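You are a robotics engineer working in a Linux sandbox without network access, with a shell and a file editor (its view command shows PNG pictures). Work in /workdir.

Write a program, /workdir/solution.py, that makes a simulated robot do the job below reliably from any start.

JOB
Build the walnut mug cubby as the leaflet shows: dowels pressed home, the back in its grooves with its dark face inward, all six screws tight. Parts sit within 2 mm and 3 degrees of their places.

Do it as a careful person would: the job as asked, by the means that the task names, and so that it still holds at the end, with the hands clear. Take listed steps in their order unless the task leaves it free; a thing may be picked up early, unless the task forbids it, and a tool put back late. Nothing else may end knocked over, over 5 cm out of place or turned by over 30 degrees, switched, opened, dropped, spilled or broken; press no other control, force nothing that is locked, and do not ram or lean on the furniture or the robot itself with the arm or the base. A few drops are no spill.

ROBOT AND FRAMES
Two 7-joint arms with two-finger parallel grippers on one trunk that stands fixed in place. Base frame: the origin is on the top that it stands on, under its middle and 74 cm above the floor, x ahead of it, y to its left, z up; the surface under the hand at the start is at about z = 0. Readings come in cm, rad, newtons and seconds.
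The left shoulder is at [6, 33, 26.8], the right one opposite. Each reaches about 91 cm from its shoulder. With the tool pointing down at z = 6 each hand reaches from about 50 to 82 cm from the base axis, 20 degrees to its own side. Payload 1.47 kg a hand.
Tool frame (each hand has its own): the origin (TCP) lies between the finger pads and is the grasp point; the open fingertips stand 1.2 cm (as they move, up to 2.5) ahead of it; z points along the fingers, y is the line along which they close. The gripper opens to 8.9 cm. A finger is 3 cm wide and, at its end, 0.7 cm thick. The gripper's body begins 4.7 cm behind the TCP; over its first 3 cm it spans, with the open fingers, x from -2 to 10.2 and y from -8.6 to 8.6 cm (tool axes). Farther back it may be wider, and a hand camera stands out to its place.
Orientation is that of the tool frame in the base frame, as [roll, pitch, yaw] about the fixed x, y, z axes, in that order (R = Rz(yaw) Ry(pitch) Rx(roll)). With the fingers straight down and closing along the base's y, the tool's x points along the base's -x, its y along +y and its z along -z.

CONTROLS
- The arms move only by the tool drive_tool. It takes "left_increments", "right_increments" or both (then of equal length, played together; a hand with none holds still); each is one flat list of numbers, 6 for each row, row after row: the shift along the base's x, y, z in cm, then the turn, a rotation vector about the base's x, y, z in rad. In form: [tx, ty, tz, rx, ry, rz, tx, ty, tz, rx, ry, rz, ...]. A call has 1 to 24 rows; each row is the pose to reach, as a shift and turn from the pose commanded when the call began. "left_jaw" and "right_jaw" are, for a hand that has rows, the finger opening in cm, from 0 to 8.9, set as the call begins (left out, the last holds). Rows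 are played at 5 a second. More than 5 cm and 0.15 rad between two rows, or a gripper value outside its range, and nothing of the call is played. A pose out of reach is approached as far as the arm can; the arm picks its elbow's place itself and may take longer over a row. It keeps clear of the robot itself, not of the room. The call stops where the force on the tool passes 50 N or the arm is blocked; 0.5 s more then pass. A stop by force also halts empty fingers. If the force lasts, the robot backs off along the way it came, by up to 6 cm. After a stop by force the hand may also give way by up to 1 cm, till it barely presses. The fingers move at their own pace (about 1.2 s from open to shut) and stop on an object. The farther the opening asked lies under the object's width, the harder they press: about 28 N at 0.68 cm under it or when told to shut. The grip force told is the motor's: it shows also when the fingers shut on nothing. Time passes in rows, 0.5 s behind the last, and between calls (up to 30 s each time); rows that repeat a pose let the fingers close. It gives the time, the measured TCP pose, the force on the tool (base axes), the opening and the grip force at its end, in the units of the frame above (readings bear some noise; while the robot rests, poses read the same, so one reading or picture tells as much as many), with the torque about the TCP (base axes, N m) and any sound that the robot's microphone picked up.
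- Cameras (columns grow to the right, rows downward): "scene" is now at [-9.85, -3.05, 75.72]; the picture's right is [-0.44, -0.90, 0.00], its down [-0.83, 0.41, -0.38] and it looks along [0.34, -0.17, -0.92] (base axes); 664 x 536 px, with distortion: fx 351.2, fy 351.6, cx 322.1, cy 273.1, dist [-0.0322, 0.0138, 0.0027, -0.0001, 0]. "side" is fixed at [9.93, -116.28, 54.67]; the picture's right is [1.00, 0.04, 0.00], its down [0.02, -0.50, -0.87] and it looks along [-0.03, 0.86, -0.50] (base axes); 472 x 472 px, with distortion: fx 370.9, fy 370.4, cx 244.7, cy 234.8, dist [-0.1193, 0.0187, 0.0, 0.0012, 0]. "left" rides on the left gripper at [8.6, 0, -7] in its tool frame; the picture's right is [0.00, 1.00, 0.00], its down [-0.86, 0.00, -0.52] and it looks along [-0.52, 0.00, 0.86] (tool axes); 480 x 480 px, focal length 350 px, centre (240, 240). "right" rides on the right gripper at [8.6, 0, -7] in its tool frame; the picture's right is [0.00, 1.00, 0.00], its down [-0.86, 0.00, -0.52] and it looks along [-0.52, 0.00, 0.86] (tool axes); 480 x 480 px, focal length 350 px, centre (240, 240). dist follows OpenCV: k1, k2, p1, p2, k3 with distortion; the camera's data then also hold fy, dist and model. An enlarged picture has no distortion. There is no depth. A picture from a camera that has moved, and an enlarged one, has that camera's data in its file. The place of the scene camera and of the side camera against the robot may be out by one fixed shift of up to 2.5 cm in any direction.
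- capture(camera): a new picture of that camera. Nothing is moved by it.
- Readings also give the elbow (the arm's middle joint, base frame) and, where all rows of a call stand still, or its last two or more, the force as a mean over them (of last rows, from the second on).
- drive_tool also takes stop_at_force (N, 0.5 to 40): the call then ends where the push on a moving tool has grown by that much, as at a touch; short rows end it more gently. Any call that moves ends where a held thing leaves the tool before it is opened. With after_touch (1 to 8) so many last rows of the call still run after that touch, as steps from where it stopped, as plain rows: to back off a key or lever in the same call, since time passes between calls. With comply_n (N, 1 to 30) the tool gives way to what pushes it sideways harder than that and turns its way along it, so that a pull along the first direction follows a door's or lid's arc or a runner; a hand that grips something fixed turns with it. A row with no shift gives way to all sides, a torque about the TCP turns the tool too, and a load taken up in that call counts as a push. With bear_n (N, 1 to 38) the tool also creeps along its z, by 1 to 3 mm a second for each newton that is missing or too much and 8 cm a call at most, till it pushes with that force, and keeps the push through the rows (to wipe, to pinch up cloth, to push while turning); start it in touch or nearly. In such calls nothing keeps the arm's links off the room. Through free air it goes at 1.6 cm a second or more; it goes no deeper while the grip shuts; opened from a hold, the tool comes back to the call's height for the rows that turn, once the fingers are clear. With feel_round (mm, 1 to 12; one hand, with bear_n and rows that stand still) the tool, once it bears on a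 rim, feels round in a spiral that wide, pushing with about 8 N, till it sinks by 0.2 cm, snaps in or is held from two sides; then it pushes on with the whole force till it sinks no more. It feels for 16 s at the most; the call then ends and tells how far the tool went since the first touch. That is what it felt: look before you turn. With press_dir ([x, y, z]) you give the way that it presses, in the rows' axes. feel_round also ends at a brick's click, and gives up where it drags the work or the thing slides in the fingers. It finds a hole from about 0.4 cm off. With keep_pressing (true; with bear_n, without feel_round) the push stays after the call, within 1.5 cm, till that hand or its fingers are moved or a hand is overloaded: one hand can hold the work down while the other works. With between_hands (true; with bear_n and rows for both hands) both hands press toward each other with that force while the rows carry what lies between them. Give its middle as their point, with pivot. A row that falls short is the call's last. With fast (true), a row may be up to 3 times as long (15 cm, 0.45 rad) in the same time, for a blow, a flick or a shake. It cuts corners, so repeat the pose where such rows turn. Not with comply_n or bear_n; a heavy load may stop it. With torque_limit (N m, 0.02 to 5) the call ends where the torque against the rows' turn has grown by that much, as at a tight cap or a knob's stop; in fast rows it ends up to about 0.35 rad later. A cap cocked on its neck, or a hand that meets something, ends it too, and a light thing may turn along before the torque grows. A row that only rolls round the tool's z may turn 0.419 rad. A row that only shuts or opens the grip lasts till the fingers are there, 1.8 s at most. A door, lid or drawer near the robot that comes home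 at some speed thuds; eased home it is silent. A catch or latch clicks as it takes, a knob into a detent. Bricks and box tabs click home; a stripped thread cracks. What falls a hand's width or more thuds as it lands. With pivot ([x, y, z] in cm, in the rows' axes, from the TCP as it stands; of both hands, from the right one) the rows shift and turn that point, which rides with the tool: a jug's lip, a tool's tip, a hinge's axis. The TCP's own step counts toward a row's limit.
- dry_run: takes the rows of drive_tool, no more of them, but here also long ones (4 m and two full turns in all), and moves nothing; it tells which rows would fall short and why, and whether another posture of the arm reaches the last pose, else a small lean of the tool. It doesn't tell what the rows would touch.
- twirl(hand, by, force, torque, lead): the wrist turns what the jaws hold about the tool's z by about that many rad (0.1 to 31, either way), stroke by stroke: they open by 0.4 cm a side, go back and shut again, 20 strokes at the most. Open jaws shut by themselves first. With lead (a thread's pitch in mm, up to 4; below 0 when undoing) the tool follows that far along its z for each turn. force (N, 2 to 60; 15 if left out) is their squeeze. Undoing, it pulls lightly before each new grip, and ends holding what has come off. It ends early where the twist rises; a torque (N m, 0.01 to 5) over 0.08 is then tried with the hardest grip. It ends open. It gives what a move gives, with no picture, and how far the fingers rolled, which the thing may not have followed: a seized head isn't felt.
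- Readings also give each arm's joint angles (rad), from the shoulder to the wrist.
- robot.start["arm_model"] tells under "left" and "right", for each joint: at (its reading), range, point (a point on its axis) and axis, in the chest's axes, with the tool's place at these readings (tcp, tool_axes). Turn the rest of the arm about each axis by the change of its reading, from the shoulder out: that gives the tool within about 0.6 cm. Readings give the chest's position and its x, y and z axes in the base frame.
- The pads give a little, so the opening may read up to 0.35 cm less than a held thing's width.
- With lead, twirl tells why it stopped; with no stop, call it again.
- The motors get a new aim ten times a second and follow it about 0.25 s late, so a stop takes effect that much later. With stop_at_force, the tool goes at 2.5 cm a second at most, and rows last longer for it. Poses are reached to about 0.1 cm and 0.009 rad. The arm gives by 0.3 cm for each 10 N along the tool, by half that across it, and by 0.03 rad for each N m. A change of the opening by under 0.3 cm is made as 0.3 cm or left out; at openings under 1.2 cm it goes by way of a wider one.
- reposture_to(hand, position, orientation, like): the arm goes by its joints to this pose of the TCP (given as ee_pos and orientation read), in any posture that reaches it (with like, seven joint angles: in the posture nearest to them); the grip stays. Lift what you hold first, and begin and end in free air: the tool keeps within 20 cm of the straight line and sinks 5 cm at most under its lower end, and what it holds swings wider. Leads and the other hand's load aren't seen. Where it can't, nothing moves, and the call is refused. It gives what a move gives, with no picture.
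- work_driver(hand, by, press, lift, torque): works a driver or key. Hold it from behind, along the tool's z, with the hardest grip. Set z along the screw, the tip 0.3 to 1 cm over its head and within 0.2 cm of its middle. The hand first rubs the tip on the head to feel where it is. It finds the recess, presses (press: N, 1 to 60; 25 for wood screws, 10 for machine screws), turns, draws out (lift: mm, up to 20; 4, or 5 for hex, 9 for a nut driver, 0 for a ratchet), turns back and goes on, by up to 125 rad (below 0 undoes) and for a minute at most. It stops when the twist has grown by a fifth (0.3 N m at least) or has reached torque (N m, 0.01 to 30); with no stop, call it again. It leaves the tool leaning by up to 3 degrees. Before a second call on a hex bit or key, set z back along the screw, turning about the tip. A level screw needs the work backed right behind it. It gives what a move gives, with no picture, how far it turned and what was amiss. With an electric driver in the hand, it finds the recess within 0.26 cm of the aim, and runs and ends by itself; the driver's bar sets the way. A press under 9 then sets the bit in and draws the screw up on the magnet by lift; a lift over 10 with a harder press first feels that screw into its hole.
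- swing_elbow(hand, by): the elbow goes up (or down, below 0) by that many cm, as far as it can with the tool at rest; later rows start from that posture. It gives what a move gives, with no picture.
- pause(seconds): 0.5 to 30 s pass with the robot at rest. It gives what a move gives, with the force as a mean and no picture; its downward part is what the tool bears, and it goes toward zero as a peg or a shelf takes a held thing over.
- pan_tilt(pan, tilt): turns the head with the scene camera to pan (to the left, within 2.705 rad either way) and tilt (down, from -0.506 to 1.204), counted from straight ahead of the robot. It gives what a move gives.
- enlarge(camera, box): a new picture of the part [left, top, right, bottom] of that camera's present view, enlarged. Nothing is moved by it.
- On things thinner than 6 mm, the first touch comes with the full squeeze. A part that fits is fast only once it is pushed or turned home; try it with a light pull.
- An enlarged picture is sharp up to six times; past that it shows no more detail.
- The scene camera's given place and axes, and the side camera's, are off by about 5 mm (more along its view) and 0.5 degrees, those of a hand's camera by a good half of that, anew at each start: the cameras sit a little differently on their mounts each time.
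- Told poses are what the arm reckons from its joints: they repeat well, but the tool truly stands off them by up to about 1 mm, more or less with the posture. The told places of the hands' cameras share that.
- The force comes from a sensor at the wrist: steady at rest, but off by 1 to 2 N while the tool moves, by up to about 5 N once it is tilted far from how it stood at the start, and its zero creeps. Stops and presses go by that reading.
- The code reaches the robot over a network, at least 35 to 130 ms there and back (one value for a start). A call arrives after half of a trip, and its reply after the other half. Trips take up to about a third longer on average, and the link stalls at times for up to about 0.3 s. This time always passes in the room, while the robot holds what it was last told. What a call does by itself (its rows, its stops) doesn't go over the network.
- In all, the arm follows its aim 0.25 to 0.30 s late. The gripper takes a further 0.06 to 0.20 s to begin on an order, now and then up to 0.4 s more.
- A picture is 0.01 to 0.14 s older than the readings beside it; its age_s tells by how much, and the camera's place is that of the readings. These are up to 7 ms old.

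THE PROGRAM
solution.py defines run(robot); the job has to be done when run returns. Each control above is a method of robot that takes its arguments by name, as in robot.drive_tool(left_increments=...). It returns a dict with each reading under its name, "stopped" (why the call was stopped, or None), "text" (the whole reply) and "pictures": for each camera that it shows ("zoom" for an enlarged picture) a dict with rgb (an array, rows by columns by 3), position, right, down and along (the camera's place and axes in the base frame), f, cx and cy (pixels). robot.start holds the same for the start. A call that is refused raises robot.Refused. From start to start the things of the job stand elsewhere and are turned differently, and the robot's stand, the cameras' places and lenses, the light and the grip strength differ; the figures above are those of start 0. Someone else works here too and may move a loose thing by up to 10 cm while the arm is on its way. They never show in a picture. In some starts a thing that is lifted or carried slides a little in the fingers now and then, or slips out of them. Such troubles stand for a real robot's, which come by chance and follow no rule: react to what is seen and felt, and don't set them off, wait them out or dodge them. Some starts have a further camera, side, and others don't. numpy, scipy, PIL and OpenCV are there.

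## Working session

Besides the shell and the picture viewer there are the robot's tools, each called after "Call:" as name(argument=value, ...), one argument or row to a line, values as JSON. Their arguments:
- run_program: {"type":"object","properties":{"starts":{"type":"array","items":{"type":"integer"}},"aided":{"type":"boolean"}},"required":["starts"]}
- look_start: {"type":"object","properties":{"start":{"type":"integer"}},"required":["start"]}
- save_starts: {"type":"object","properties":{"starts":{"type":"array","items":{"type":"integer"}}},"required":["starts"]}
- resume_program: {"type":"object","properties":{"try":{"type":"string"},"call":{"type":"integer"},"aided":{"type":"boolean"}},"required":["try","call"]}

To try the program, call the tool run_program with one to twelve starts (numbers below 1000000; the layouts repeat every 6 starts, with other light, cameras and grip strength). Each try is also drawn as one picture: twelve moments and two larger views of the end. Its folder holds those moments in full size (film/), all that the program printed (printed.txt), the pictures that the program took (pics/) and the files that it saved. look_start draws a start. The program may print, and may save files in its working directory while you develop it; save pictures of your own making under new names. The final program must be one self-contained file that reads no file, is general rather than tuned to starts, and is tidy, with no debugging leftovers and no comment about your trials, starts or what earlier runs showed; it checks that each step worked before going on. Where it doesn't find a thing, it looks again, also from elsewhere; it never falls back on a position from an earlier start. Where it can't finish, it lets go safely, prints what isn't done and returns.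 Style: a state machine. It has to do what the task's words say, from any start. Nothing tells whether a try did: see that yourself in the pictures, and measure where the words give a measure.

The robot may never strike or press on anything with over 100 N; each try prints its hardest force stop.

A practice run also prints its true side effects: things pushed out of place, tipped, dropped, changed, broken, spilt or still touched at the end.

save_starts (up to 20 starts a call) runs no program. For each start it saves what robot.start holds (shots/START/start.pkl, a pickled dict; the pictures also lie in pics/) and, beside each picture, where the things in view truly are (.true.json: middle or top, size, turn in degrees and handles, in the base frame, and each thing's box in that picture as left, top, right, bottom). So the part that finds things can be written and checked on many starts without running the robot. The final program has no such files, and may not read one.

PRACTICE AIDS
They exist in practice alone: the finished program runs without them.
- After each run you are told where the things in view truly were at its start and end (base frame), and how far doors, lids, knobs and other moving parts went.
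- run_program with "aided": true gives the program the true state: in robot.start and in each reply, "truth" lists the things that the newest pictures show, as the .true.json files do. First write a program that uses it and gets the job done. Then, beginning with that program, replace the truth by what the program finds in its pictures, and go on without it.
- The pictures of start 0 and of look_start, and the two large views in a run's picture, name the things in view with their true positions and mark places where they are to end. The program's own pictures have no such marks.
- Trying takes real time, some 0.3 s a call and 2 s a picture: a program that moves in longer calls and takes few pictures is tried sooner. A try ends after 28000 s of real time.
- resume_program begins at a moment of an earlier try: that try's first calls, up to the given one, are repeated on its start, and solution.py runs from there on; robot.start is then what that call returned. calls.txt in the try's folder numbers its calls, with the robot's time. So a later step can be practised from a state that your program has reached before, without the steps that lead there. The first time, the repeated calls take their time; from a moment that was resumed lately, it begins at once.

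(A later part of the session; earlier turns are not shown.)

```bash
cd /workdir/dev; ls -la; wc -l *.py
```

```text
total 136
drwxr-xr-x 2 agent agent  4096 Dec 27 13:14 .
drwxr-xr-x 7 agent agent  4096 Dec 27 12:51 ..
-rw-r--r-- 1 agent agent 19246 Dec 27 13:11 a_core.py
-rw-r--r-- 1 agent agent  8085 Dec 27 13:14 b_vision.py
-rw-r--r-- 1 agent agent   722 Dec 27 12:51 e1.py
-rw-r--r-- 1 agent agent  1439 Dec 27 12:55 e2.py
-rw-r--r-- 1 agent agent  1880 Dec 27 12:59 e3.py
-rw-r--r-- 1 agent agent  1910 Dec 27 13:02 e4.py
-rw-r--r-- 1 agent agent  1179 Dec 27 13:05 e5.py
-rw-r--r-- 1 agent agent  1434 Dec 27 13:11 e6.py
-rw-r--r-- 1 agent agent  3143 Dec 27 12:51 explib.py
-rw-r--r-- 1 agent agent  1716 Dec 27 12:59 explib2.py
-rw-r--r-- 1 agent agent  2181 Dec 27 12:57 kin0.py
-rw-r--r-- 1 agent agent  1244 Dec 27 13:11 kit.py
-rwxr-xr-x 1 agent agent    44 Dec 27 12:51 mk.sh
-rw-r--r-- 1 agent agent  1528 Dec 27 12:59 model.py
-rw-r--r-- 1 agent agent   434 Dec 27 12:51 mont.py
-rw-r--r-- 1 agent agent  1211 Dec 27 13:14 off.py
-rw-r--r-- 1 agent agent 30998 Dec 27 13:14 t.py
-rw-r--r-- 1 agent agent  1212 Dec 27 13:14 t1.py
-rw-r--r-- 1 agent agent  2557 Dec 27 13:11 xp.py
  465 a_core.py
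  152 b_vision.py
   18 e1.py
   28 e2.py
   33 e3.py
   31 e4.py
   24 e5.py
   26 e6.py
   63 explib.py
   29 explib2.py
   41 kin0.py
   23 kit.py
    1 model.py
    9 mont.py
   20 off.py
  675 t.py
   15 t1.py
   41 xp.py
 1694 total
```

```bash
cd /workdir/dev; cat a_core.py
```

```text
"""Builds the walnut mug cubby: dowels, sides, divider, back, top and six screws, in the leaflet's order.

Lengths are in cm, angles in rad, forces in N. A pose is a 4 x 4 matrix in the base frame.
"""
import cv2
import numpy as np
from scipy import ndimage
from scipy.optimize import least_squares

X, Y, Z = np.eye(3)
rad = np.radians


class Trouble(Exception):
    """A step did not work out."""


# ---------------------------------------------------------------- poses

def unit(v):
    v = np.asarray(v, float)
    return v / np.linalg.norm(v)


def turn(vector):
    return cv2.Rodrigues(np.array(vector, float))[0]


def turn_vector(R):
    skew = np.array([R[2, 1] - R[1, 2], R[0, 2] - R[2, 0], R[1, 0] - R[0, 1]]) / 2
    sine, cosine = np.linalg.norm(skew), (np.trace(R) - 1) / 2
    if sine < 1e-4:
        return skew if cosine > 0 else cv2.Rodrigues(np.array(R, float))[0].ravel()
    return skew / sine * np.arctan2(sine, cosine)


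def nearest_rotation(M):
    U, _, V = np.linalg.svd(M)
    return U @ V


def pose(point=(0, 0, 0), R=np.eye(3)):
    T = np.eye(4)
    T[:3, :3], T[:3, 3] = R, point
    return T


def flat(x, y, yaw, z=0.0):
    return pose((x, y, z), turn(yaw * Z))


def yaw_of(T):
    return np.arctan2(T[1, 0], T[0, 0])


def wrap(angle):
    return (angle + np.pi) % (2 * np.pi) - np.pi


def inverse(T):
    return pose(-T[:3, :3].T @ T[:3, 3], T[:3, :3].T)


def apply(T, points):
    return np.asarray(points, float) @ T[:3, :3].T + T[:3, 3]


def shifted(T, by):
    return pose(T[:3, 3] + by, T[:3, :3])


def turned(T, vector, about):
    R = turn(vector)
    return pose(about + R @ (T[:3, 3] - about), R @ T[:3, :3])


def aimed(point, along, camera_side):
    """The tool pose at a point, with the fingers along one direction and the camera toward another."""
    z = unit(along)
    x = unit(np.asarray(camera_side, float) - z * (z @ camera_side))
    return pose(point, np.c_[x, np.cross(z, x), z])


def difference(A, B):
    """The shift and the turn, in base axes, that take pose A to pose B."""
    return np.r_[B[:3, 3] - A[:3, 3], turn_vector(B[:3, :3] @ A[:3, :3].T)]


def moved(T, step):
    return pose(T[:3, 3] + step[:3], turn(step[3:]) @ T[:3, :3])


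def between(A, B, shift, angle):
    """Evenly spaced poses after A up to B, at most this far apart."""
    step = difference(A, B)
    count = int(max(1, np.ceil(np.linalg.norm(step[:3]) / shift), np.ceil(np.linalg.norm(step[3:]) / angle)))
    return [moved(A, step * (i + 1) / count) for i in range(count)]


def from_angles(point, angles):
    return pose(point, turn(angles[2] * Z) @ turn(angles[1] * Y) @ turn(angles[0] * X))


def to_angles(T):
    yaw = yaw_of(T)
    R = turn(-yaw * Z) @ T[:3, :3]
    return [float(np.arctan2(-R[1, 2], R[1, 1])), float(np.arctan2(-R[2, 0], R[0, 0])), float(yaw)]


def floats(values):
    return [float(v) for v in np.ravel(values)]


# ---------------------------------------------------------------- the robot's shape

MOUNT = pose((8.6, 0.0, -6.95), nearest_rotation(np.array([[0, 1, 0], [-.856, 0, -.517], [-.517, 0, .856]]).T))
TIP = 2.55
WIDE_OPEN = 8.9
MAST = [(pose((0, 0, 3.5)), (5, 5, 3.5)), (pose((-1, 0, 9)), (8.5, 2.8, 2.3)),
        (pose((-4.5, 0, 43), turn(-0.185 * Y)), (2.2, 2.2, 34))]


def hand_balls(opening):
    """Balls (x, y, z, radius in the tool frame) that cover the gripper and its camera."""
    balls = [(0, 0, -15, 4.2), (-4, 0, -10.3, 2.6), (9.6, 0, -8.5, 2.1), (6.3, 0, -11, 1.5)]
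    for s in (-1, 1):
        finger = s * (opening / 2 + 0.6)
        balls += [(0.4, 2.2 * s, -7.6, 3.3), (0.2, 1.2 * s, -11.5, 3.9), (0, s * (4.2 + 0.4 * opening), -5.3, 1.5),
                  (0, finger, -1.8, 1.6), (0, finger, 1.0, 1.6)]
    return np.array(balls, float)


def box_balls(T, half, spacing=2.5):
    """Balls that fill a board or a bar."""
    radius = min(half)
    axes = [np.linspace(radius - h, h - radius, int(np.ceil(2 * (h - radius) / spacing)) + 1) for h in half]
    points = np.stack(np.meshgrid(*axes), -1).reshape(-1, 3)
    return np.c_[apply(T, points), np.full(len(points), radius + 0.2)]


def box_distance(points, T, half):
    outside = np.abs((points - T[:3, 3]) @ T[:3, :3]) - half
    return np.linalg.norm(np.maximum(outside, 0), axis=-1) + np.minimum(outside.max(-1), 0)


def ball_gap(points, radii, other_points, other_radii):
    apart = np.linalg.norm(points[..., :, None, :] - other_points[..., None, :, :], axis=-1)
    return (apart - radii[:, None] - other_radii).min((-1, -2))


class Arm:
    """Kinematics of one arm, for many postures at once."""

    def __init__(self, model, chest):
        self.zero = np.array(model["at"])
        self.low, self.high = np.array(model["range"]).T
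        self.points = apply(chest, model["point"])
        self.axes = np.array([unit(a) for a in model["axis"]]) @ chest[:3, :3].T
        self.tool = chest @ pose(model["tcp"], nearest_rotation(np.array(model["tool_axes"]).T))
        self.skew = np.array([np.cross(np.eye(3), a) for a in self.axes])
        self.shoulder = self.points[0]
        shoulder, _, upper, elbow, wrist, _, flange = self.points
        fore = wrist + self.axes[4] * ((elbow - wrist) @ self.axes[4])
        along = self.tool[:3, 2]
        balls = [(0, shoulder * (1, 1, f), 5.5) for f in (0.1, 0.35, 0.6, 0.8)]
        balls += [(0, shoulder + s * self.axes[1], 6.0) for s in (-4.5, 4.5)]
        balls += [(1, shoulder + f * (upper - shoulder), 5.8) for f in (0.3, 0.55, 0.8)]
        self.root = len(balls)
        balls += [(2, elbow + s * self.axes[3], 5.8) for s in (-4.5, 4.5)]
        balls += [(4, fore + f * (wrist - fore), 5.3) for f in (0, 0.2, 0.4, 0.6, 0.8)]
        self.outer = len(balls)
        balls += [(4, wrist + s * self.axes[5], 5.0) for s in (-3, 3)]
        balls += [(5, flange - d * along, 4.3) for d in (12, 8, 4)]
        self.ball_links, self.ball_points, self.ball_radii = (np.array(v) for v in zip(*balls))

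    def links(self, Q):
        R, t = np.tile(np.eye(3), (len(Q), 1, 1)), np.zeros((len(Q), 3))
        turns, shifts = [], []
        for point, K, change in zip(self.points, self.skew, (Q - self.zero).T):
            pivot = R @ point + t
            R = R @ (np.eye(3) + np.sin(change)[:, None, None] * K + (1 - np.cos(change))[:, None, None] * (K @ K))
            t = pivot - R @ point
            turns.append(R)
            shifts.append(t)
        return np.stack(turns, 1), np.stack(shifts, 1)

    def forward(self, q):
        R, t = self.links(np.array([q]))
        return pose(t[0, -1], R[0, -1]) @ self.tool

    def balls(self, Q, on_tool):
        R, t = self.links(np.atleast_2d(Q))
        arm = np.einsum("nbij,bj->nbi", R[:, self.ball_links], self.ball_points) + t[:, self.ball_links]
        hand = np.einsum("nij,bj->nbi", R[:, -1], apply(self.tool, on_tool[:, :3])) + t[:, -1, None]
        return np.concatenate([arm, hand], 1), np.r_[self.ball_radii, on_tool[:, 3]]

    def solve(self, T, Q, steps, free=np.ones(7)):
        """Moves the postures Q toward the pose T; also tells which of them get there."""
        Q = np.array(Q, float)
        for _ in range(steps):
            R, t = self.links(Q)
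            tcp, axes = R[:, -1] @ self.tool[:3, 3] + t[:, -1], R[:, -1] @ self.tool[:3, :3]
            twist = np.cross(axes.transpose(0, 2, 1), T[:3, :3].T).sum(1) / 2
            error = np.c_[(T[:3, 3] - tcp) / 30, twist]
            A = np.einsum("nkij,kj->nki", R, self.axes)
            P = np.einsum("nkij,kj->nki", R, self.points) + t
            J = np.concatenate([np.cross(A, tcp[:, None] - P) / 30, A], 2) * free[:, None]
            move = (J @ np.linalg.solve(J.transpose(0, 2, 1) @ J + 1e-3 * np.eye(6), error[..., None]))[..., 0]
            move *= np.minimum(1, 0.5 / (np.abs(move).max(1) + 1e-9))[:, None]
            Q = np.clip(Q + move, self.low + 0.03, self.high - 0.03)
        upright = np.einsum("nij,ij->n", axes, T[:3, :3]) > 2
        return Q, upright & (np.linalg.norm(error, axis=1) < 2e-3)

    def postures(self, T):
        """Distinct postures that reach the pose T."""
        rng = np.random.default_rng(0)
        seeds = rng.uniform([-1.8, -0.9, 0, 1.2, -2.8, -0.8, -2.8], [1.8, 0.8, 0, 2.8, 2.8, 2.4, 2.8], (120, 7))
        seeds[:, 2] = np.resize([0, 0, 0, 0.5, -0.5, 1.0, -1.0], len(seeds))
        Q, good = self.solve(T, seeds, 35, np.array([1, 1, 0, 1, 1, 1, 1.0]))
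        found = []
        for q in Q[good]:
            if all(np.abs(q - other).max() > 0.1 for other in found):
                found.append(q)
        return np.array(found).reshape(-1, 7)


class Hand:
    """One arm with its gripper and camera: it plans its ways and makes the robot's calls."""

    def __init__(self, cell, name):
        start = cell.robot.start
        chest = pose(start["chest position"], nearest_rotation(np.array(start["chest axes"]).T))
        self.cell, self.name = cell, name
        self.arm = Arm(cell.arm_model[name], chest)
        self.base = self.arm.shoulder * (1, 1, 0)
        self.side = np.sign(self.base[1])
        self.load = np.zeros((0, 4))
        self.camera_error = np.eye(4)
        self.rng = np.random.default_rng(1)
        self.aim = self.T

    def reading(self, key):
        return np.array(self.cell.reply[f"{self.name}_{key}"], float)

    @property
    def T(self):
        return from_angles(self.reading("ee_pos"), self.reading("orientation"))

    @property
    def q(self):
        return self.reading("joint angles")

    @property
    def opening(self):
        return float(self.reading("opening"))

    @property
    def other(self):
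        return next(hand for hand in self.cell.hands if hand is not self)

    def carry(self, T=None, half=None):
        """Notes the box, in the tool frame, that the hand holds; without one, that it holds nothing."""
        self.load = np.zeros((0, 4)) if T is None else box_balls(T, half)

    def outline(self, Q):
        return self.arm.balls(Q, np.r_[hand_balls(self.opening), self.load])

    # planning

    def clearance(self, Q, touching=False):
        """The least gap to anything for each posture; with touching, the fingers and the load don't count."""
        arm = self.arm
        points, radii = self.outline(Q)
        body = len(arm.ball_radii) + len(hand_balls(0))
        if touching:
            keep = np.r_[np.ones(len(arm.ball_radii), bool), hand_balls(0)[:, 2] < -7]
            points, radii = points[:, :body][:, keep], radii[:body][keep]
        moving, moving_radii = points[:, 6:], radii[6:]
        gap = (moving[..., 2] - moving_radii).min(1)
        for T, half in self.cell.obstacles():
            gap = np.minimum(gap, (box_distance(moving, T, half) - moving_radii).min(1))
        other, other_radii = self.other.outline(self.other.q)
        if touching:
            other, other_radii = other[:, :body], other_radii[:body]
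        gap = np.minimum(gap, ball_gap(moving, moving_radii, other, other_radii))
        root = slice(0, arm.root)
        gap = np.minimum(gap, ball_gap(points[:, arm.outer:], radii[arm.outer:], points[:, root], radii[root]) + 1)
        if len(radii) > body:
            fore = slice(arm.root, arm.outer + 2)
            gap = np.minimum(gap, ball_gap(points[:, body:], radii[body:], points[:, fore], radii[fore]))
        return gap

    def rate(self, poses):
        """The best posture for the first pose from which straight moves reach the others, and its cost."""
        arm = self.arm
        Q = arm.postures(poses[0])
        if not len(Q):
            return None, np.inf
        cost = 1.5 * np.abs(Q[:, 2]) + 0.25 * np.abs(Q[:, 4]) + 0.12 * np.abs(Q - self.q).sum(1)
        cost += 2 * np.maximum(np.abs(Q[:, 1]) - 1.1, 0) + 1.0 * (Q[:, 5] < 0.1)
        gap, room, now = self.clearance(Q), np.minimum(Q - arm.low, arm.high - Q).min(1), Q
        cost[gap < 0.2] = np.inf
        for A, B in zip(poses, poses[1:]):
            for T in between(A, B, 4.0, 0.2):
                now, good = arm.solve(T, now, 6)
                near = self.clearance(now, touching=True)
                cost[~good | (near < -0.3)] = np.inf
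                room = np.minimum(room, np.minimum(now - arm.low, arm.high - now).min(1))
        cost += 0.4 * np.maximum(2.5 - gap, 0) + 6 * np.maximum(0.25 - room, 0)
        best = int(np.argmin(cost))
        return Q[best], cost[best]

    def choose(self, options, good_enough=1.5):
        """The index of the best of some pose sequences; earlier ones are preferred."""
        costs = []
        for poses in options:
            costs.append(self.rate(poses)[1] + 0.15 * len(costs))
            if costs[-1] < good_enough:
                break
        if not np.isfinite(min(costs)):
            raise Trouble(f"the {self.name} hand can't reach its place")
        return int(np.argmin(costs))

    def path(self, goal):
        """Postures from the present one to the goal with free straight ways between them."""
        start, arm = self.q, self.arm
        ends = np.array([start, goal])
        end_gaps = self.clearance(ends)

        def free(a, b):
            Q = np.linspace(a, b, int(np.abs(b - a).max() / 0.04) + 2)
            from_ends = np.abs(Q[:, None] - ends).max(2)
            need = np.minimum(2.5, (end_gaps - 0.15 + 5 * np.maximum(from_ends - 0.05, 0)).min(1))
            return all((self.clearance(Q[k::3]) >= need[k::3]).all() for k in range(min(3, len(Q))))

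        def length(way):
            return np.linalg.norm(np.diff(way, axis=0) * (1, 1, 1, 1, .6, .6, .3), axis=1).sum()

        if free(start, goal):
            return [start, goal]
        trees = [[(start, None)], [(goal, None)]]
        for k in range(900):
            spread = 0.3 + k / 300
            sample = start + self.rng.random() * (goal - start) + self.rng.normal(size=7) * spread * (
                1, .7, .3, 1, .6, .7, .8)
            sample, tips = np.clip(sample, arm.low + 0.1, arm.high - 0.1), []
            for tree in trees:
                node = min(tree, key=lambda n: np.linalg.norm(n[0] - sample))
                reach = np.linalg.norm(sample - node[0])
                if free(node[0], sample):
                    tree.append((sample, node))
                    tips.append(tree[-1])
                elif reach > 0.35 and free(node[0], part := node[0] + (sample - node[0]) * 0.35 / reach):
                    tree.append((part, node))
            if len(tips) == 2:
                break
        else:
            raise Trouble(f"the {self.name} hand finds no free way")
        halves = [[], []]
        for half, node in zip(halves, tips):
            while node is not None:
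                half.append(node[0])
                node = node[1]
        way = halves[0][::-1] + halves[1][1:]
        for _ in range(40):
            i = self.rng.integers(1, len(way) - 1)
            middle = way[i] + self.rng.uniform(0.2, 0.6) * ((way[i - 1] + way[i + 1]) / 2 - way[i])
            if len(way) > 3 and free(way[i - 1], way[i + 1]):
                del way[i]
            elif length([way[i - 1], middle, way[i + 1]]) < length(way[i - 1:i + 2]) - 0.02 \
                    and free(way[i - 1], middle) and free(middle, way[i + 1]):
                way[i] = middle
        return way

    # moving

    def travel(self, T, *then):
        """Goes through free air to T, in a posture from which straight moves reach the further poses."""
        goal, cost = self.rate([T, *then])
        if not np.isfinite(cost):
            raise Trouble(f"the {self.name} hand can't reach its place")
        for _ in range(4):
            way, stops = self.path(goal), []
            for a, b in zip(way, way[1:]):
                count = int(np.ceil(np.abs((b - a) * (1, 1, 1, 1, .7, .8, .35)).max() / 1.0 + 1e-6))
                stops += list(np.linspace(a, b, count + 1)[1:])
            if all(self.reposture(q) for q in stops):
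                return
        raise Trouble(f"the {self.name} hand doesn't get to its place")

    def reposture(self, q):
        T = self.arm.forward(q)
        try:
            self.cell.call("reposture_to", hand=self.name, position=floats(T[:3, 3]), orientation=to_angles(T),
                           like=floats(q))
            self.aim = T
        except self.cell.robot.Refused:
            count = int(np.abs(q - self.q).max() / 0.1) + 2
            self.follow([self.arm.forward(p) for p in np.linspace(self.q, q, count)[1:]])
        off = difference(self.T, T)
        if np.linalg.norm(off[:3]) < 0.3 and np.linalg.norm(off[3:]) < 0.03:
            return np.abs(self.q - q).max() < 0.6
        self.aim = self.T
        return False

    def drive(self, poses, **options):
        """One call of drive_tool through these poses; gives the reason why it stopped, or None."""
        options[f"{self.name}_increments"] = floats([difference(self.aim, T) for T in poses])
        stopped = self.cell.call("drive_tool", **options)["stopped"]
        off = difference(self.T, poses[-1])
        strayed = np.linalg.norm(off[:3]) > 0.6 or np.linalg.norm(off[3:]) > 0.05
        self.aim = self.T if stopped or strayed or "bear_n" in options else poses[-1]
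        return stopped

    def follow(self, poses, pace=3.0, swing=0.1, **options):
        """Goes straight from pose to pose, at most `pace` cm and `swing` rad a row."""
        rows = [T for A, B in zip([self.aim, *poses], poses) for T in between(A, B, pace, swing)]
        for first in range(0, len(rows), 24):
            stopped = self.drive(rows[first:first + 24], **options)
            if stopped:
                return stopped
        return None

    def line(self, T, pace=3.0, swing=0.1):
        """Goes straight to T through free air and makes up for what it falls short."""
        stopped = self.follow([T], pace, swing)
        for _ in range(2):
            off = difference(self.T, T)
            if stopped or (np.linalg.norm(off[:3]) < 0.13 and np.linalg.norm(off[3:]) < 0.012):
                break
            self.aim = self.T
            stopped = self.follow([T], pace, swing)
        if stopped:
            raise Trouble(f"the {self.name} hand was stopped: {stopped}")

    def touch(self, T, force, pace=0.5):
        """Goes straight toward T; tells whether something stopped it before."""
        return bool(self.follow([T], pace, 0.03, stop_at_force=force))

    def bear(self, force, direction, seconds=2.0, **options):
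        return self.drive([self.aim] * min(24, int(5 * seconds)), bear_n=force, press_dir=floats(direction), **options)

    def jaw(self, opening):
        self.drive([self.aim], **{f"{self.name}_jaw": float(opening)})
        return self.opening


class Cell:
    """The robot with both hands, and the boxes that they must keep clear of."""

    def __init__(self, robot):
        self.robot, self.reply = robot, robot.start
        self.arm_model = robot.start["arm_model"]
        self.boxes = {"mast": MAST}
        self.hands = [Hand(self, "left"), Hand(self, "right")]

    def call(self, name, **arguments):
        reply = getattr(self.robot, name)(**arguments)
        if "left_ee_pos" in reply:
            self.reply = reply
        return reply

    def obstacles(self):
        return [(T, np.array(half)) for boxes in self.boxes.values() for T, half in boxes]
```

```bash
cd /workdir/dev; cat kit.py b_vision.py xp.py off.py t1.py mk.sh mont.py e6.py
```

```text
# ---------------------------------------------------------------- the kit
# The cubby's frame lies under the middle of its bottom: x toward its back, y to the left, z up.
# A part's frame lies in its middle, with the axes that it has in the finished cubby.

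THICK, HEIGHT = 1.6, 18.3
UPPER = THICK + HEIGHT
HALF = {"bottom": (7.5, 17, 0.8), "left side": (7.5, 0.8, 9.15), "right side": (7.5, 0.8, 9.15),
        "divider": (6.85, 0.8, 9.15), "back": (0.15, 15.9, 9.65), "top": (7.5, 17, 0.8)}
PLACE = {"bottom": (0, 0, 0.8), "left side": (0, 16.2, 10.75), "right side": (0, -16.2, 10.75),
         "divider": (-0.65, 0, 10.75), "back": (6.57, 0, 10.75), "top": (0, 0, 20.7)}
HOLES = {part: [(x, PLACE[part][1], THICK) for x in (-4.8, 3.5)] for part in ("left side", "right side", "divider")}

# The rack's frame: x along its boards, y across them, z up from the table.
SLOT = {"back": -11.15, "right side": -6.0, "divider": -0.5, "left side": 5.0, "top": 11.0}
RACK_FLOOR = 0.8


def in_rack(part, slot=None):
    """The pose of a part in the rack's frame."""
    axes = {"back": np.c_[Y, -X, Z], "top": np.c_[Z, -X, -Y]}.get(part, np.c_[Z, -Y, X])
    return pose((0, SLOT[slot or part], RACK_FLOOR + (np.abs(axes) @ HALF[part])[2]), axes)


# ---------------------------------------------------------------- seeing

class View:
    """A picture of a hand's camera, with the camera's pose and the tool's."""

    def __init__(self, picture, camera_error, opening):
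        self.rgb = np.asarray(picture["rgb"])
        self.told = pose(picture["position"], nearest_rotation(np.c_[picture["right"], picture["down"], picture["along"]]))
        self.T = self.told @ camera_error
        self.tool = self.told @ inverse(MOUNT)
        self.f, self.centre = picture["f"], np.array([picture["cx"], picture["cy"]], float)
        self.size = np.array(self.rgb.shape[1::-1])
        self.colour = np.log(cv2.GaussianBlur(self.rgb.astype(np.float32), (0, 0), 0.8) + 12)
        self.light = self.colour.mean(2)
        reach = TIP - 1.3 * (opening / WIDE_OPEN) ** 2
        self.fingers = [(self.tool @ pose((0, s * (opening / 2 + 0.8), reach - 3)), (1.9, 1.05, 3.3)) for s in (-1, 1)]

    def pixels(self, in_camera):
        return self.centre + self.f * in_camera[..., :2] / np.maximum(in_camera[..., 2:], 0.1)

    def project(self, points):
        return self.pixels(apply(inverse(self.T), points))

    def inside(self, pixels, border=3):
        return ((pixels > border) & (pixels < self.size - 1 - border)).all(-1)

    def at_height(self, pixels, z):
        rays = np.concatenate([(pixels - self.centre) / self.f, np.ones(np.shape(pixels)[:-1] + (1,))], -1)
        rays = rays @ self.T[:3, :3].T
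        return self.T[:3, 3] + rays * ((z - self.T[2, 3]) / np.minimum(rays[..., 2], -1e-3))[..., None]

    def sees(self, points, boxes=()):
        """Which points lie in the picture and are hidden neither by the fingers nor by these boxes."""
        seen = self.inside(self.project(points))
        for T, half in [*self.fingers, *boxes]:
            eye = apply(inverse(T), self.T[:3, 3])
            ray = apply(inverse(T), points) - eye + 1e-9
            a, b = (np.negative(half) - eye) / ray, (np.array(half) - eye) / ray
            enter, leave = np.minimum(a, b).max(-1), np.maximum(a, b).min(-1)
            seen &= ~((enter < leave) & (leave > 0) & ((1 - enter) * np.linalg.norm(ray, axis=-1) > 0.25))
        return seen


def sample(image, pixels):
    return ndimage.map_coordinates(image, [pixels[..., 1] - 0.5, pixels[..., 0] - 0.5], order=1, mode="nearest")


def box_outline(T, half, eye, spacing=0.4):
    """Rows (point, direction, way out) along the edges of a box that bound it as seen from the eye."""
    facing = apply(inverse(T), eye)
    rows = [np.zeros((0, 3, 3))]
    for axis in range(3):
        a, b = (axis + 1) % 3, (axis + 2) % 3
        reach = max(half[axis] - 0.3, 0)
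        for sa, sb in ((1, 1), (1, -1), (-1, 1), (-1, -1)):
            first, second = sa * facing[a] > half[a], sb * facing[b] > half[b]
            if first != second:
                edge = np.zeros((int(2 * reach / spacing) + 1, 3, 3))
                edge[:, 0, axis], edge[:, 1, axis] = np.linspace(-reach, reach, len(edge)), 1
                edge[:, 0, a], edge[:, 0, b] = sa * half[a], sb * half[b]
                edge[:, 2, a], edge[:, 2, b] = sa * second, sb * first
                rows.append(edge)
    rows = np.concatenate(rows) @ T[:3, :3].T
    rows[:, 0] += T[:3, 3]
    return rows


def ring_outline(centres, radius, count=16):
    """The same for level circles."""
    angles = np.linspace(0, 2 * np.pi, count, endpoint=False)
    out = np.c_[np.cos(angles), np.sin(angles), 0 * angles]
    return np.concatenate([np.stack([c + radius * out, np.cross(Z, out), out], 1) for c in np.reshape(centres, (-1, 3))])


class Sighting:
    """The edges of one rigid thing in one view. They are darker on their inner side."""

    def __init__(self, view, place, boxes=(), rings=(), hiders=(), camera=None, image=None, contrast=0.1):
        self.view, self.place, self.boxes, self.rings, self.hiders = view, place, boxes, rings, hiders
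        self.camera = camera or (lambda numbers: view.T)
        self.image = view.light if image is None else image
        self.contrast = contrast

    def in_camera(self, numbers, points):
        return apply(inverse(self.camera(numbers)) @ self.place(numbers), points)

    def search(self, numbers, reach):
        """Looks for each edge point within `reach` cm across the edge."""
        view, T = self.view, self.place(numbers)
        eye = apply(inverse(T), view.T[:3, 3])
        rows = np.concatenate([box_outline(B, half, eye) for B, half in self.boxes] + list(self.rings))
        rows = rows[view.sees(apply(T, rows[:, 0]), [*self.hiders, *((T @ B, half) for B, half in self.boxes)])]
        points = self.in_camera(numbers, rows[:, 0])
        pixels = view.pixels(points)
        along, out = (view.pixels(self.in_camera(numbers, rows[:, 0] + 0.05 * rows[:, k])) - pixels for k in (1, 2))
        along /= np.linalg.norm(along, axis=1, keepdims=True) + 1e-9
        normal = along[:, ::-1] * (1, -1)
        normal *= np.sign((normal * out).sum(1))[:, None]
        scale = points[:, 2] / view.f
        span = int(np.clip(reach / np.median(scale), 2, 70)) + 2 if len(rows) else 2
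        offsets = np.arange(-span, span + 1)
        grid = pixels[:, None] + offsets[:, None] * normal[:, None]
        profile = np.mean([sample(self.image, grid + s * along[:, None]) for s in (-1.5, 0, 1.5)], 0)
        rise = ndimage.gaussian_filter1d(profile, 0.8, axis=1, order=1, mode="nearest") * view.inside(grid, 1)
        peaks = (rise[:, 1:-1] >= rise[:, :-2]) & (rise[:, 1:-1] > rise[:, 2:])
        best = 1 + np.argmax(peaks * rise[:, 1:-1] * (1 - 0.4 * np.abs(offsets[1:-1]) / span), 1)
        before, top, after = (rise[np.arange(len(rows)), best + k] for k in (-1, 0, 1))
        found = (top > self.contrast / 4) & (top >= np.maximum(before, after)) & (top > before + after - top)
        offset = offsets[best] + 0.5 * (before - after) / np.minimum(before - 2 * top + after, -1e-9)
        self.expected, self.points = len(rows), rows[found, 0]
        self.normal, self.scale = normal[found], scale[found]
        self.target = (pixels + offset[:, None] * normal)[found]

    def misfit(self, numbers):
        """How far, in cm, each edge point that was found lies from the model."""
        pixels = self.view.pixels(self.in_camera(numbers, self.points))
        return ((pixels - self.target) * self.normal).sum(1) * self.scale

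    def support(self, numbers, tolerance=0.05):
        close = np.abs(self.misfit(numbers)) < np.maximum(tolerance, 0.8 * self.scale)
        return close.sum() / max(self.expected, 1)


class Fit:
    """The numbers that lay the models of some sightings best onto their pictures."""

    def __init__(self, sightings, spread, reach, start=None):
        spread = np.array(spread, float)
        prior = np.zeros(len(spread)) if start is None else np.array(start, float)
        numbers = prior
        for reach in [*np.geomspace(reach, 0.12, int(np.log(reach / 0.12) / 0.5) + 2), 0.1]:
            for sighting in sightings:
                sighting.search(numbers, reach)
            for _ in range(4):
                misfit = self.misfit(sightings, numbers)
                noise = np.maximum(reach / 6, 0.35 * np.concatenate([s.scale for s in sightings]))
                weight = 1 / (noise * (1 + (misfit / noise) ** 2))
                J = np.stack([self.misfit(sightings, numbers + 1e-3 * d) - misfit for d in np.diag(spread)], 1) * 1e3
                J *= 0.3 * weight[:, None]
                information = J.T @ J + np.eye(len(spread))
                step = np.linalg.solve(information, J.T @ (0.3 * weight * misfit) + (numbers - prior) / spread)
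                numbers = numbers - step * spread
        self.numbers = numbers
        self.doubt = np.sqrt(np.diag(np.linalg.inv(information))) * spread
        self.supports = [s.support(numbers) for s in sightings]
        self.support = np.average(self.supports, weights=[s.expected + 1e-9 for s in sightings])

    @staticmethod
    def misfit(sightings, numbers):
        return np.concatenate([s.misfit(numbers) for s in sightings])

import pickle, time
from PIL import Image
np.set_printoptions(precision=3, suppress=True, linewidth=200)
class Rob:
    def __init__(s, r): s.r = r; s.start = dict(r.start); s.start.setdefault('arm_model', MODEL); s.Refused = r.Refused
    def __getattr__(s, n):
        def f(**k):
            try: r = getattr(s.r, n)(**k)
            except s.r.Refused as e:
                print('REFUSED', n, e, k if n == 'reposture_to' else ''); raise
            return r
        return f
def say(h, tag=''):
    r = h.cell.reply; n = h.name
    print(tag, 'p', h.T[:3, 3], 'F', r[n + '_wrist_force'], 'M', r[n + '_ft_torque'], 'open', r[n + '_opening'], r[n + '_grasp_force'], {k: v for k, v in r.items() if not k.startswith(('left', 'right', 'chest', 'head', 'text', 'truth', 'pictures')) and v})
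def shot(c, cam, name, at=None, size=None):
    r = c.call('capture', camera=cam); p = r['pictures'][cam]
    if at is not None:
        v = np.array(at) - p['position']; d = v @ p['along']
        u, w = p['cx'] + p['f'] * (v @ p['right']) / d, p['cy'] + p['f'] * (v @ p['down']) / d; s = size * p['f'] / d / 2
        H, W = p['rgb'].shape[:2]; s = min(s, min(H, W) / 2 - 1); u = np.clip(u, s, W - s); w = np.clip(w, s, H - s)
        r = c.call('enlarge', camera=cam, box=[int(u - s), int(w - s), int(u + s), int(w + s)]); p = r['pictures']['zoom']
    Image.fromarray(p['rgb']).save(name + '.png'); pickle.dump(dict(p, state={k: v for k, v in c.reply.items() if k != 'pictures'}), open(name + '.pkl', 'wb'))
    return r
def truth(c, *names):
    T = c.call('capture', camera='scene')['truth']
    for t in T:
        if t['name'] in names: print('   truth', t['name'], t['centre'], t.get('yaw'), t.get('tilt'), t.get('foot_top_z'))
    return T
def setup(robot, rack=(22.6, 65.6, 8.0), leaflet=(52, 23, 0)):
    c = Cell(Rob(robot)); c.rack = flat(rack[0], rack[1], rad(rack[2]))
    for p in SLOT: c.boxes[p] = [(c.rack @ in_rack(p), HALF[p])]
    c.boxes['rack'] = [(c.rack @ pose((0, 0, 2)), (8, 14.5, 2))]
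    L = flat(leaflet[0], leaflet[1], rad(leaflet[2]))
    c.boxes['leaflet'] = [(L @ pose((0, 0, z)), (9.65 * (1 - (z - 4.5) / 26.5), 21, 4.5)) for z in (4.5, 13.5, 22)]
    c.boxes['tools'] = [(pose((31, -10, 3.5)), (3.5, 9.5, 3.5)), (pose((31, -5.9, 10)), (1.6, 1.6, 9.7))]
    c.boxes['driver'] = [(pose((31, -14.3, 15)), (2.1, 2.1, 7.7))]
    return c
def look_from(pos, target, side):
    a = unit(np.array(target, float) - pos); d = -unit(np.array(side, float) - a * (a @ side))
    return pose(pos, np.c_[np.cross(d, a), d, a]) @ inverse(MOUNT)
import pickle, glob, time
from PIL import Image
np.set_printoptions(precision=3, suppress=True, linewidth=200)
def load(f, err=np.eye(4), hand='left'):
    p = pickle.load(open(f, 'rb')); return View(p, err, p['state'][hand + '_opening'])
def draw(sightings, numbers, S=2):
    ims = {}
    for s in sightings:
        im = ims.setdefault(id(s.view), cv2.resize(s.view.rgb, None, fx=S, fy=S, interpolation=cv2.INTER_CUBIC))
        ok = np.abs(s.misfit(numbers)) < np.maximum(.05, .8 * s.scale)
        for p, o in zip(s.view.pixels(s.in_camera(numbers, s.points)), ok):
            cv2.circle(im, tuple(int(v) for v in p * S), 1, (0, 255, 0) if o else (255, 0, 0), -1)
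    return list(ims.values())
def show(ims, cols=2, scale=1.0):
    H = max(i.shape[0] for i in ims); W = max(i.shape[1] for i in ims)
    m = np.zeros((H * ((len(ims) + cols - 1) // cols), W * cols, 3), 'u1')
    for k, i in enumerate(ims):
        if i.ndim == 2: i = np.dstack([np.clip(i * 255., 0, 255).astype('u1')] * 3)
        m[k // cols * H:k // cols * H + i.shape[0], k % cols * W:k % cols * W + i.shape[1]] = i
    Image.fromarray(cv2.resize(m, None, fx=scale, fy=scale, interpolation=cv2.INTER_AREA)).save('/workdir/pics/m.png')
V = [load(f'../runs/009_start1/cal{k}.pkl') for k in range(4)]
holes = np.concatenate(list(HOLES.values()))
def cal(V, rings=True, boxes=True):
    place = lambda n: flat(28.8 + n[0], 23.6 + n[1], rad(1) + n[2])
    S = [Sighting(v, place, [(pose(PLACE['bottom']), HALF['bottom'])] * boxes, [ring_outline(holes, .4)] * rings, camera=lambda n, v=v: v.told @ moved(np.eye(4), n[3:9])) for v in V]
    t = time.time(); f = Fit(S, [1, 1, .05, .3, .3, .3, .006, .006, .006], 1.0)
    print(f.numbers * [1, 1, 57.3, 1, 1, 1, 57.3, 57.3, 57.3], f.doubt * [1, 1, 57.3, 1, 1, 1, 57.3, 57.3, 57.3], np.array(f.supports), time.time() - t)
    return S, f
S, f = cal(V); cal(V[:3]); cal(V[1:]); cal(V, rings=False); cal(V, boxes=False)
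E = moved(np.eye(4), f.numbers[3:9]); C = flat(28.8 + f.numbers[0], 23.6 + f.numbers[1], rad(1) + f.numbers[2])
V = [load(f'../runs/009_start1/cal{k}.pkl', E) for k in range(4)]
for h in holes:
    g = Fit([Sighting(v, lambda n: C @ pose((n[0], n[1], 0)), (), [ring_outline(h, .4)]) for v in V], [1, 1], .3)
    print(h, g.numbers, np.array(g.supports))
for s in S: print(np.median(s.misfit(f.numbers)[:100]), np.median(s.misfit(f.numbers)[-50:]), np.median(np.abs(s.misfit(f.numbers))))
#!/bin/bash
cat "$@" > /workdir/solution.py
import sys
from PIL import Image
cols=int(sys.argv[1]); scale=float(sys.argv[2])
ims=[Image.open(f).convert('RGB') for f in sys.argv[3:]]
ims=[i.resize((int(i.size[0]*scale),int(i.size[1]*scale)),Image.LANCZOS) for i in ims]
W=max(i.size[0] for i in ims);H=max(i.size[1] for i in ims)
m=Image.new('RGB',(cols*W,((len(ims)+cols-1)//cols)*H))
for k,i in enumerate(ims): m.paste(i,((k%cols)*W,(k//cols)*H))
m.save('/workdir/pics/m.png')
def run(robot):
    c = setup(robot, (27.3, 68.3, 5.0), (58.1, 22.5, -9)); L, R = c.hands
    c.boxes['stand'] = [(flat(9.9, -5.6, rad(-5), 2.3), (3, 9, 2.3))]
    t0 = time.time()
    R.travel(aimed((30, -40, 40), -Z, X))
    C = flat(22.3, 27.4, 0)
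    def drag(C, y, goal):
        P = apply(C, (0, y, THICK)); Q = apply(goal, (0, y, THICK))
        a = unit([-.2, 0, -1]); T = aimed(P - a * TIP + .3 * Z, a, X)
        L.travel(shifted(T, 6 * Z), T); L.jaw(0); L.touch(shifted(T, -Z), 4); say(L, 'touch')
        L.drive([L.aim] * 4 + between(L.aim, shifted(L.aim, Q - P), .5, .1), bear_n=14, press_dir=[0, 0, -1]); say(L, 'drag')
        L.line(shifted(L.T, 8 * Z))
    def find():
        for cam in ('left', 'scene', 'side'):
            for t in c.call('capture', camera=cam)['truth']:
                if t['name'] == 'cubby bottom':
                    print('bottom', t['centre'], t['yaw']); return flat(*t['centre'][:2], rad(t['yaw'] + 90))
    G = flat(28.5, 24, rad(4))
    for y in (0, -11, 11, -11, 11):
        C = find()
        if np.linalg.norm(apply(C, (0, y, 0)) - apply(G, (0, y, 0))) > .7: drag(C, y, G)
    C = find(); L.jaw(8.9)
    for k, d in enumerate((X, Y, -Y, -X + Y * .5)):
        L.travel(aimed(apply(C, (0, 0, 24)), -Z, d)); shot(c, 'left', f'cal{k}')
    L.travel(aimed((10, -5, 16), -Z, X)); shot(c, 'left', 'stand'); shot(c, 'left', 'standz', (10, -5, 4), 12)
    print('time', time.time() - t0)
```

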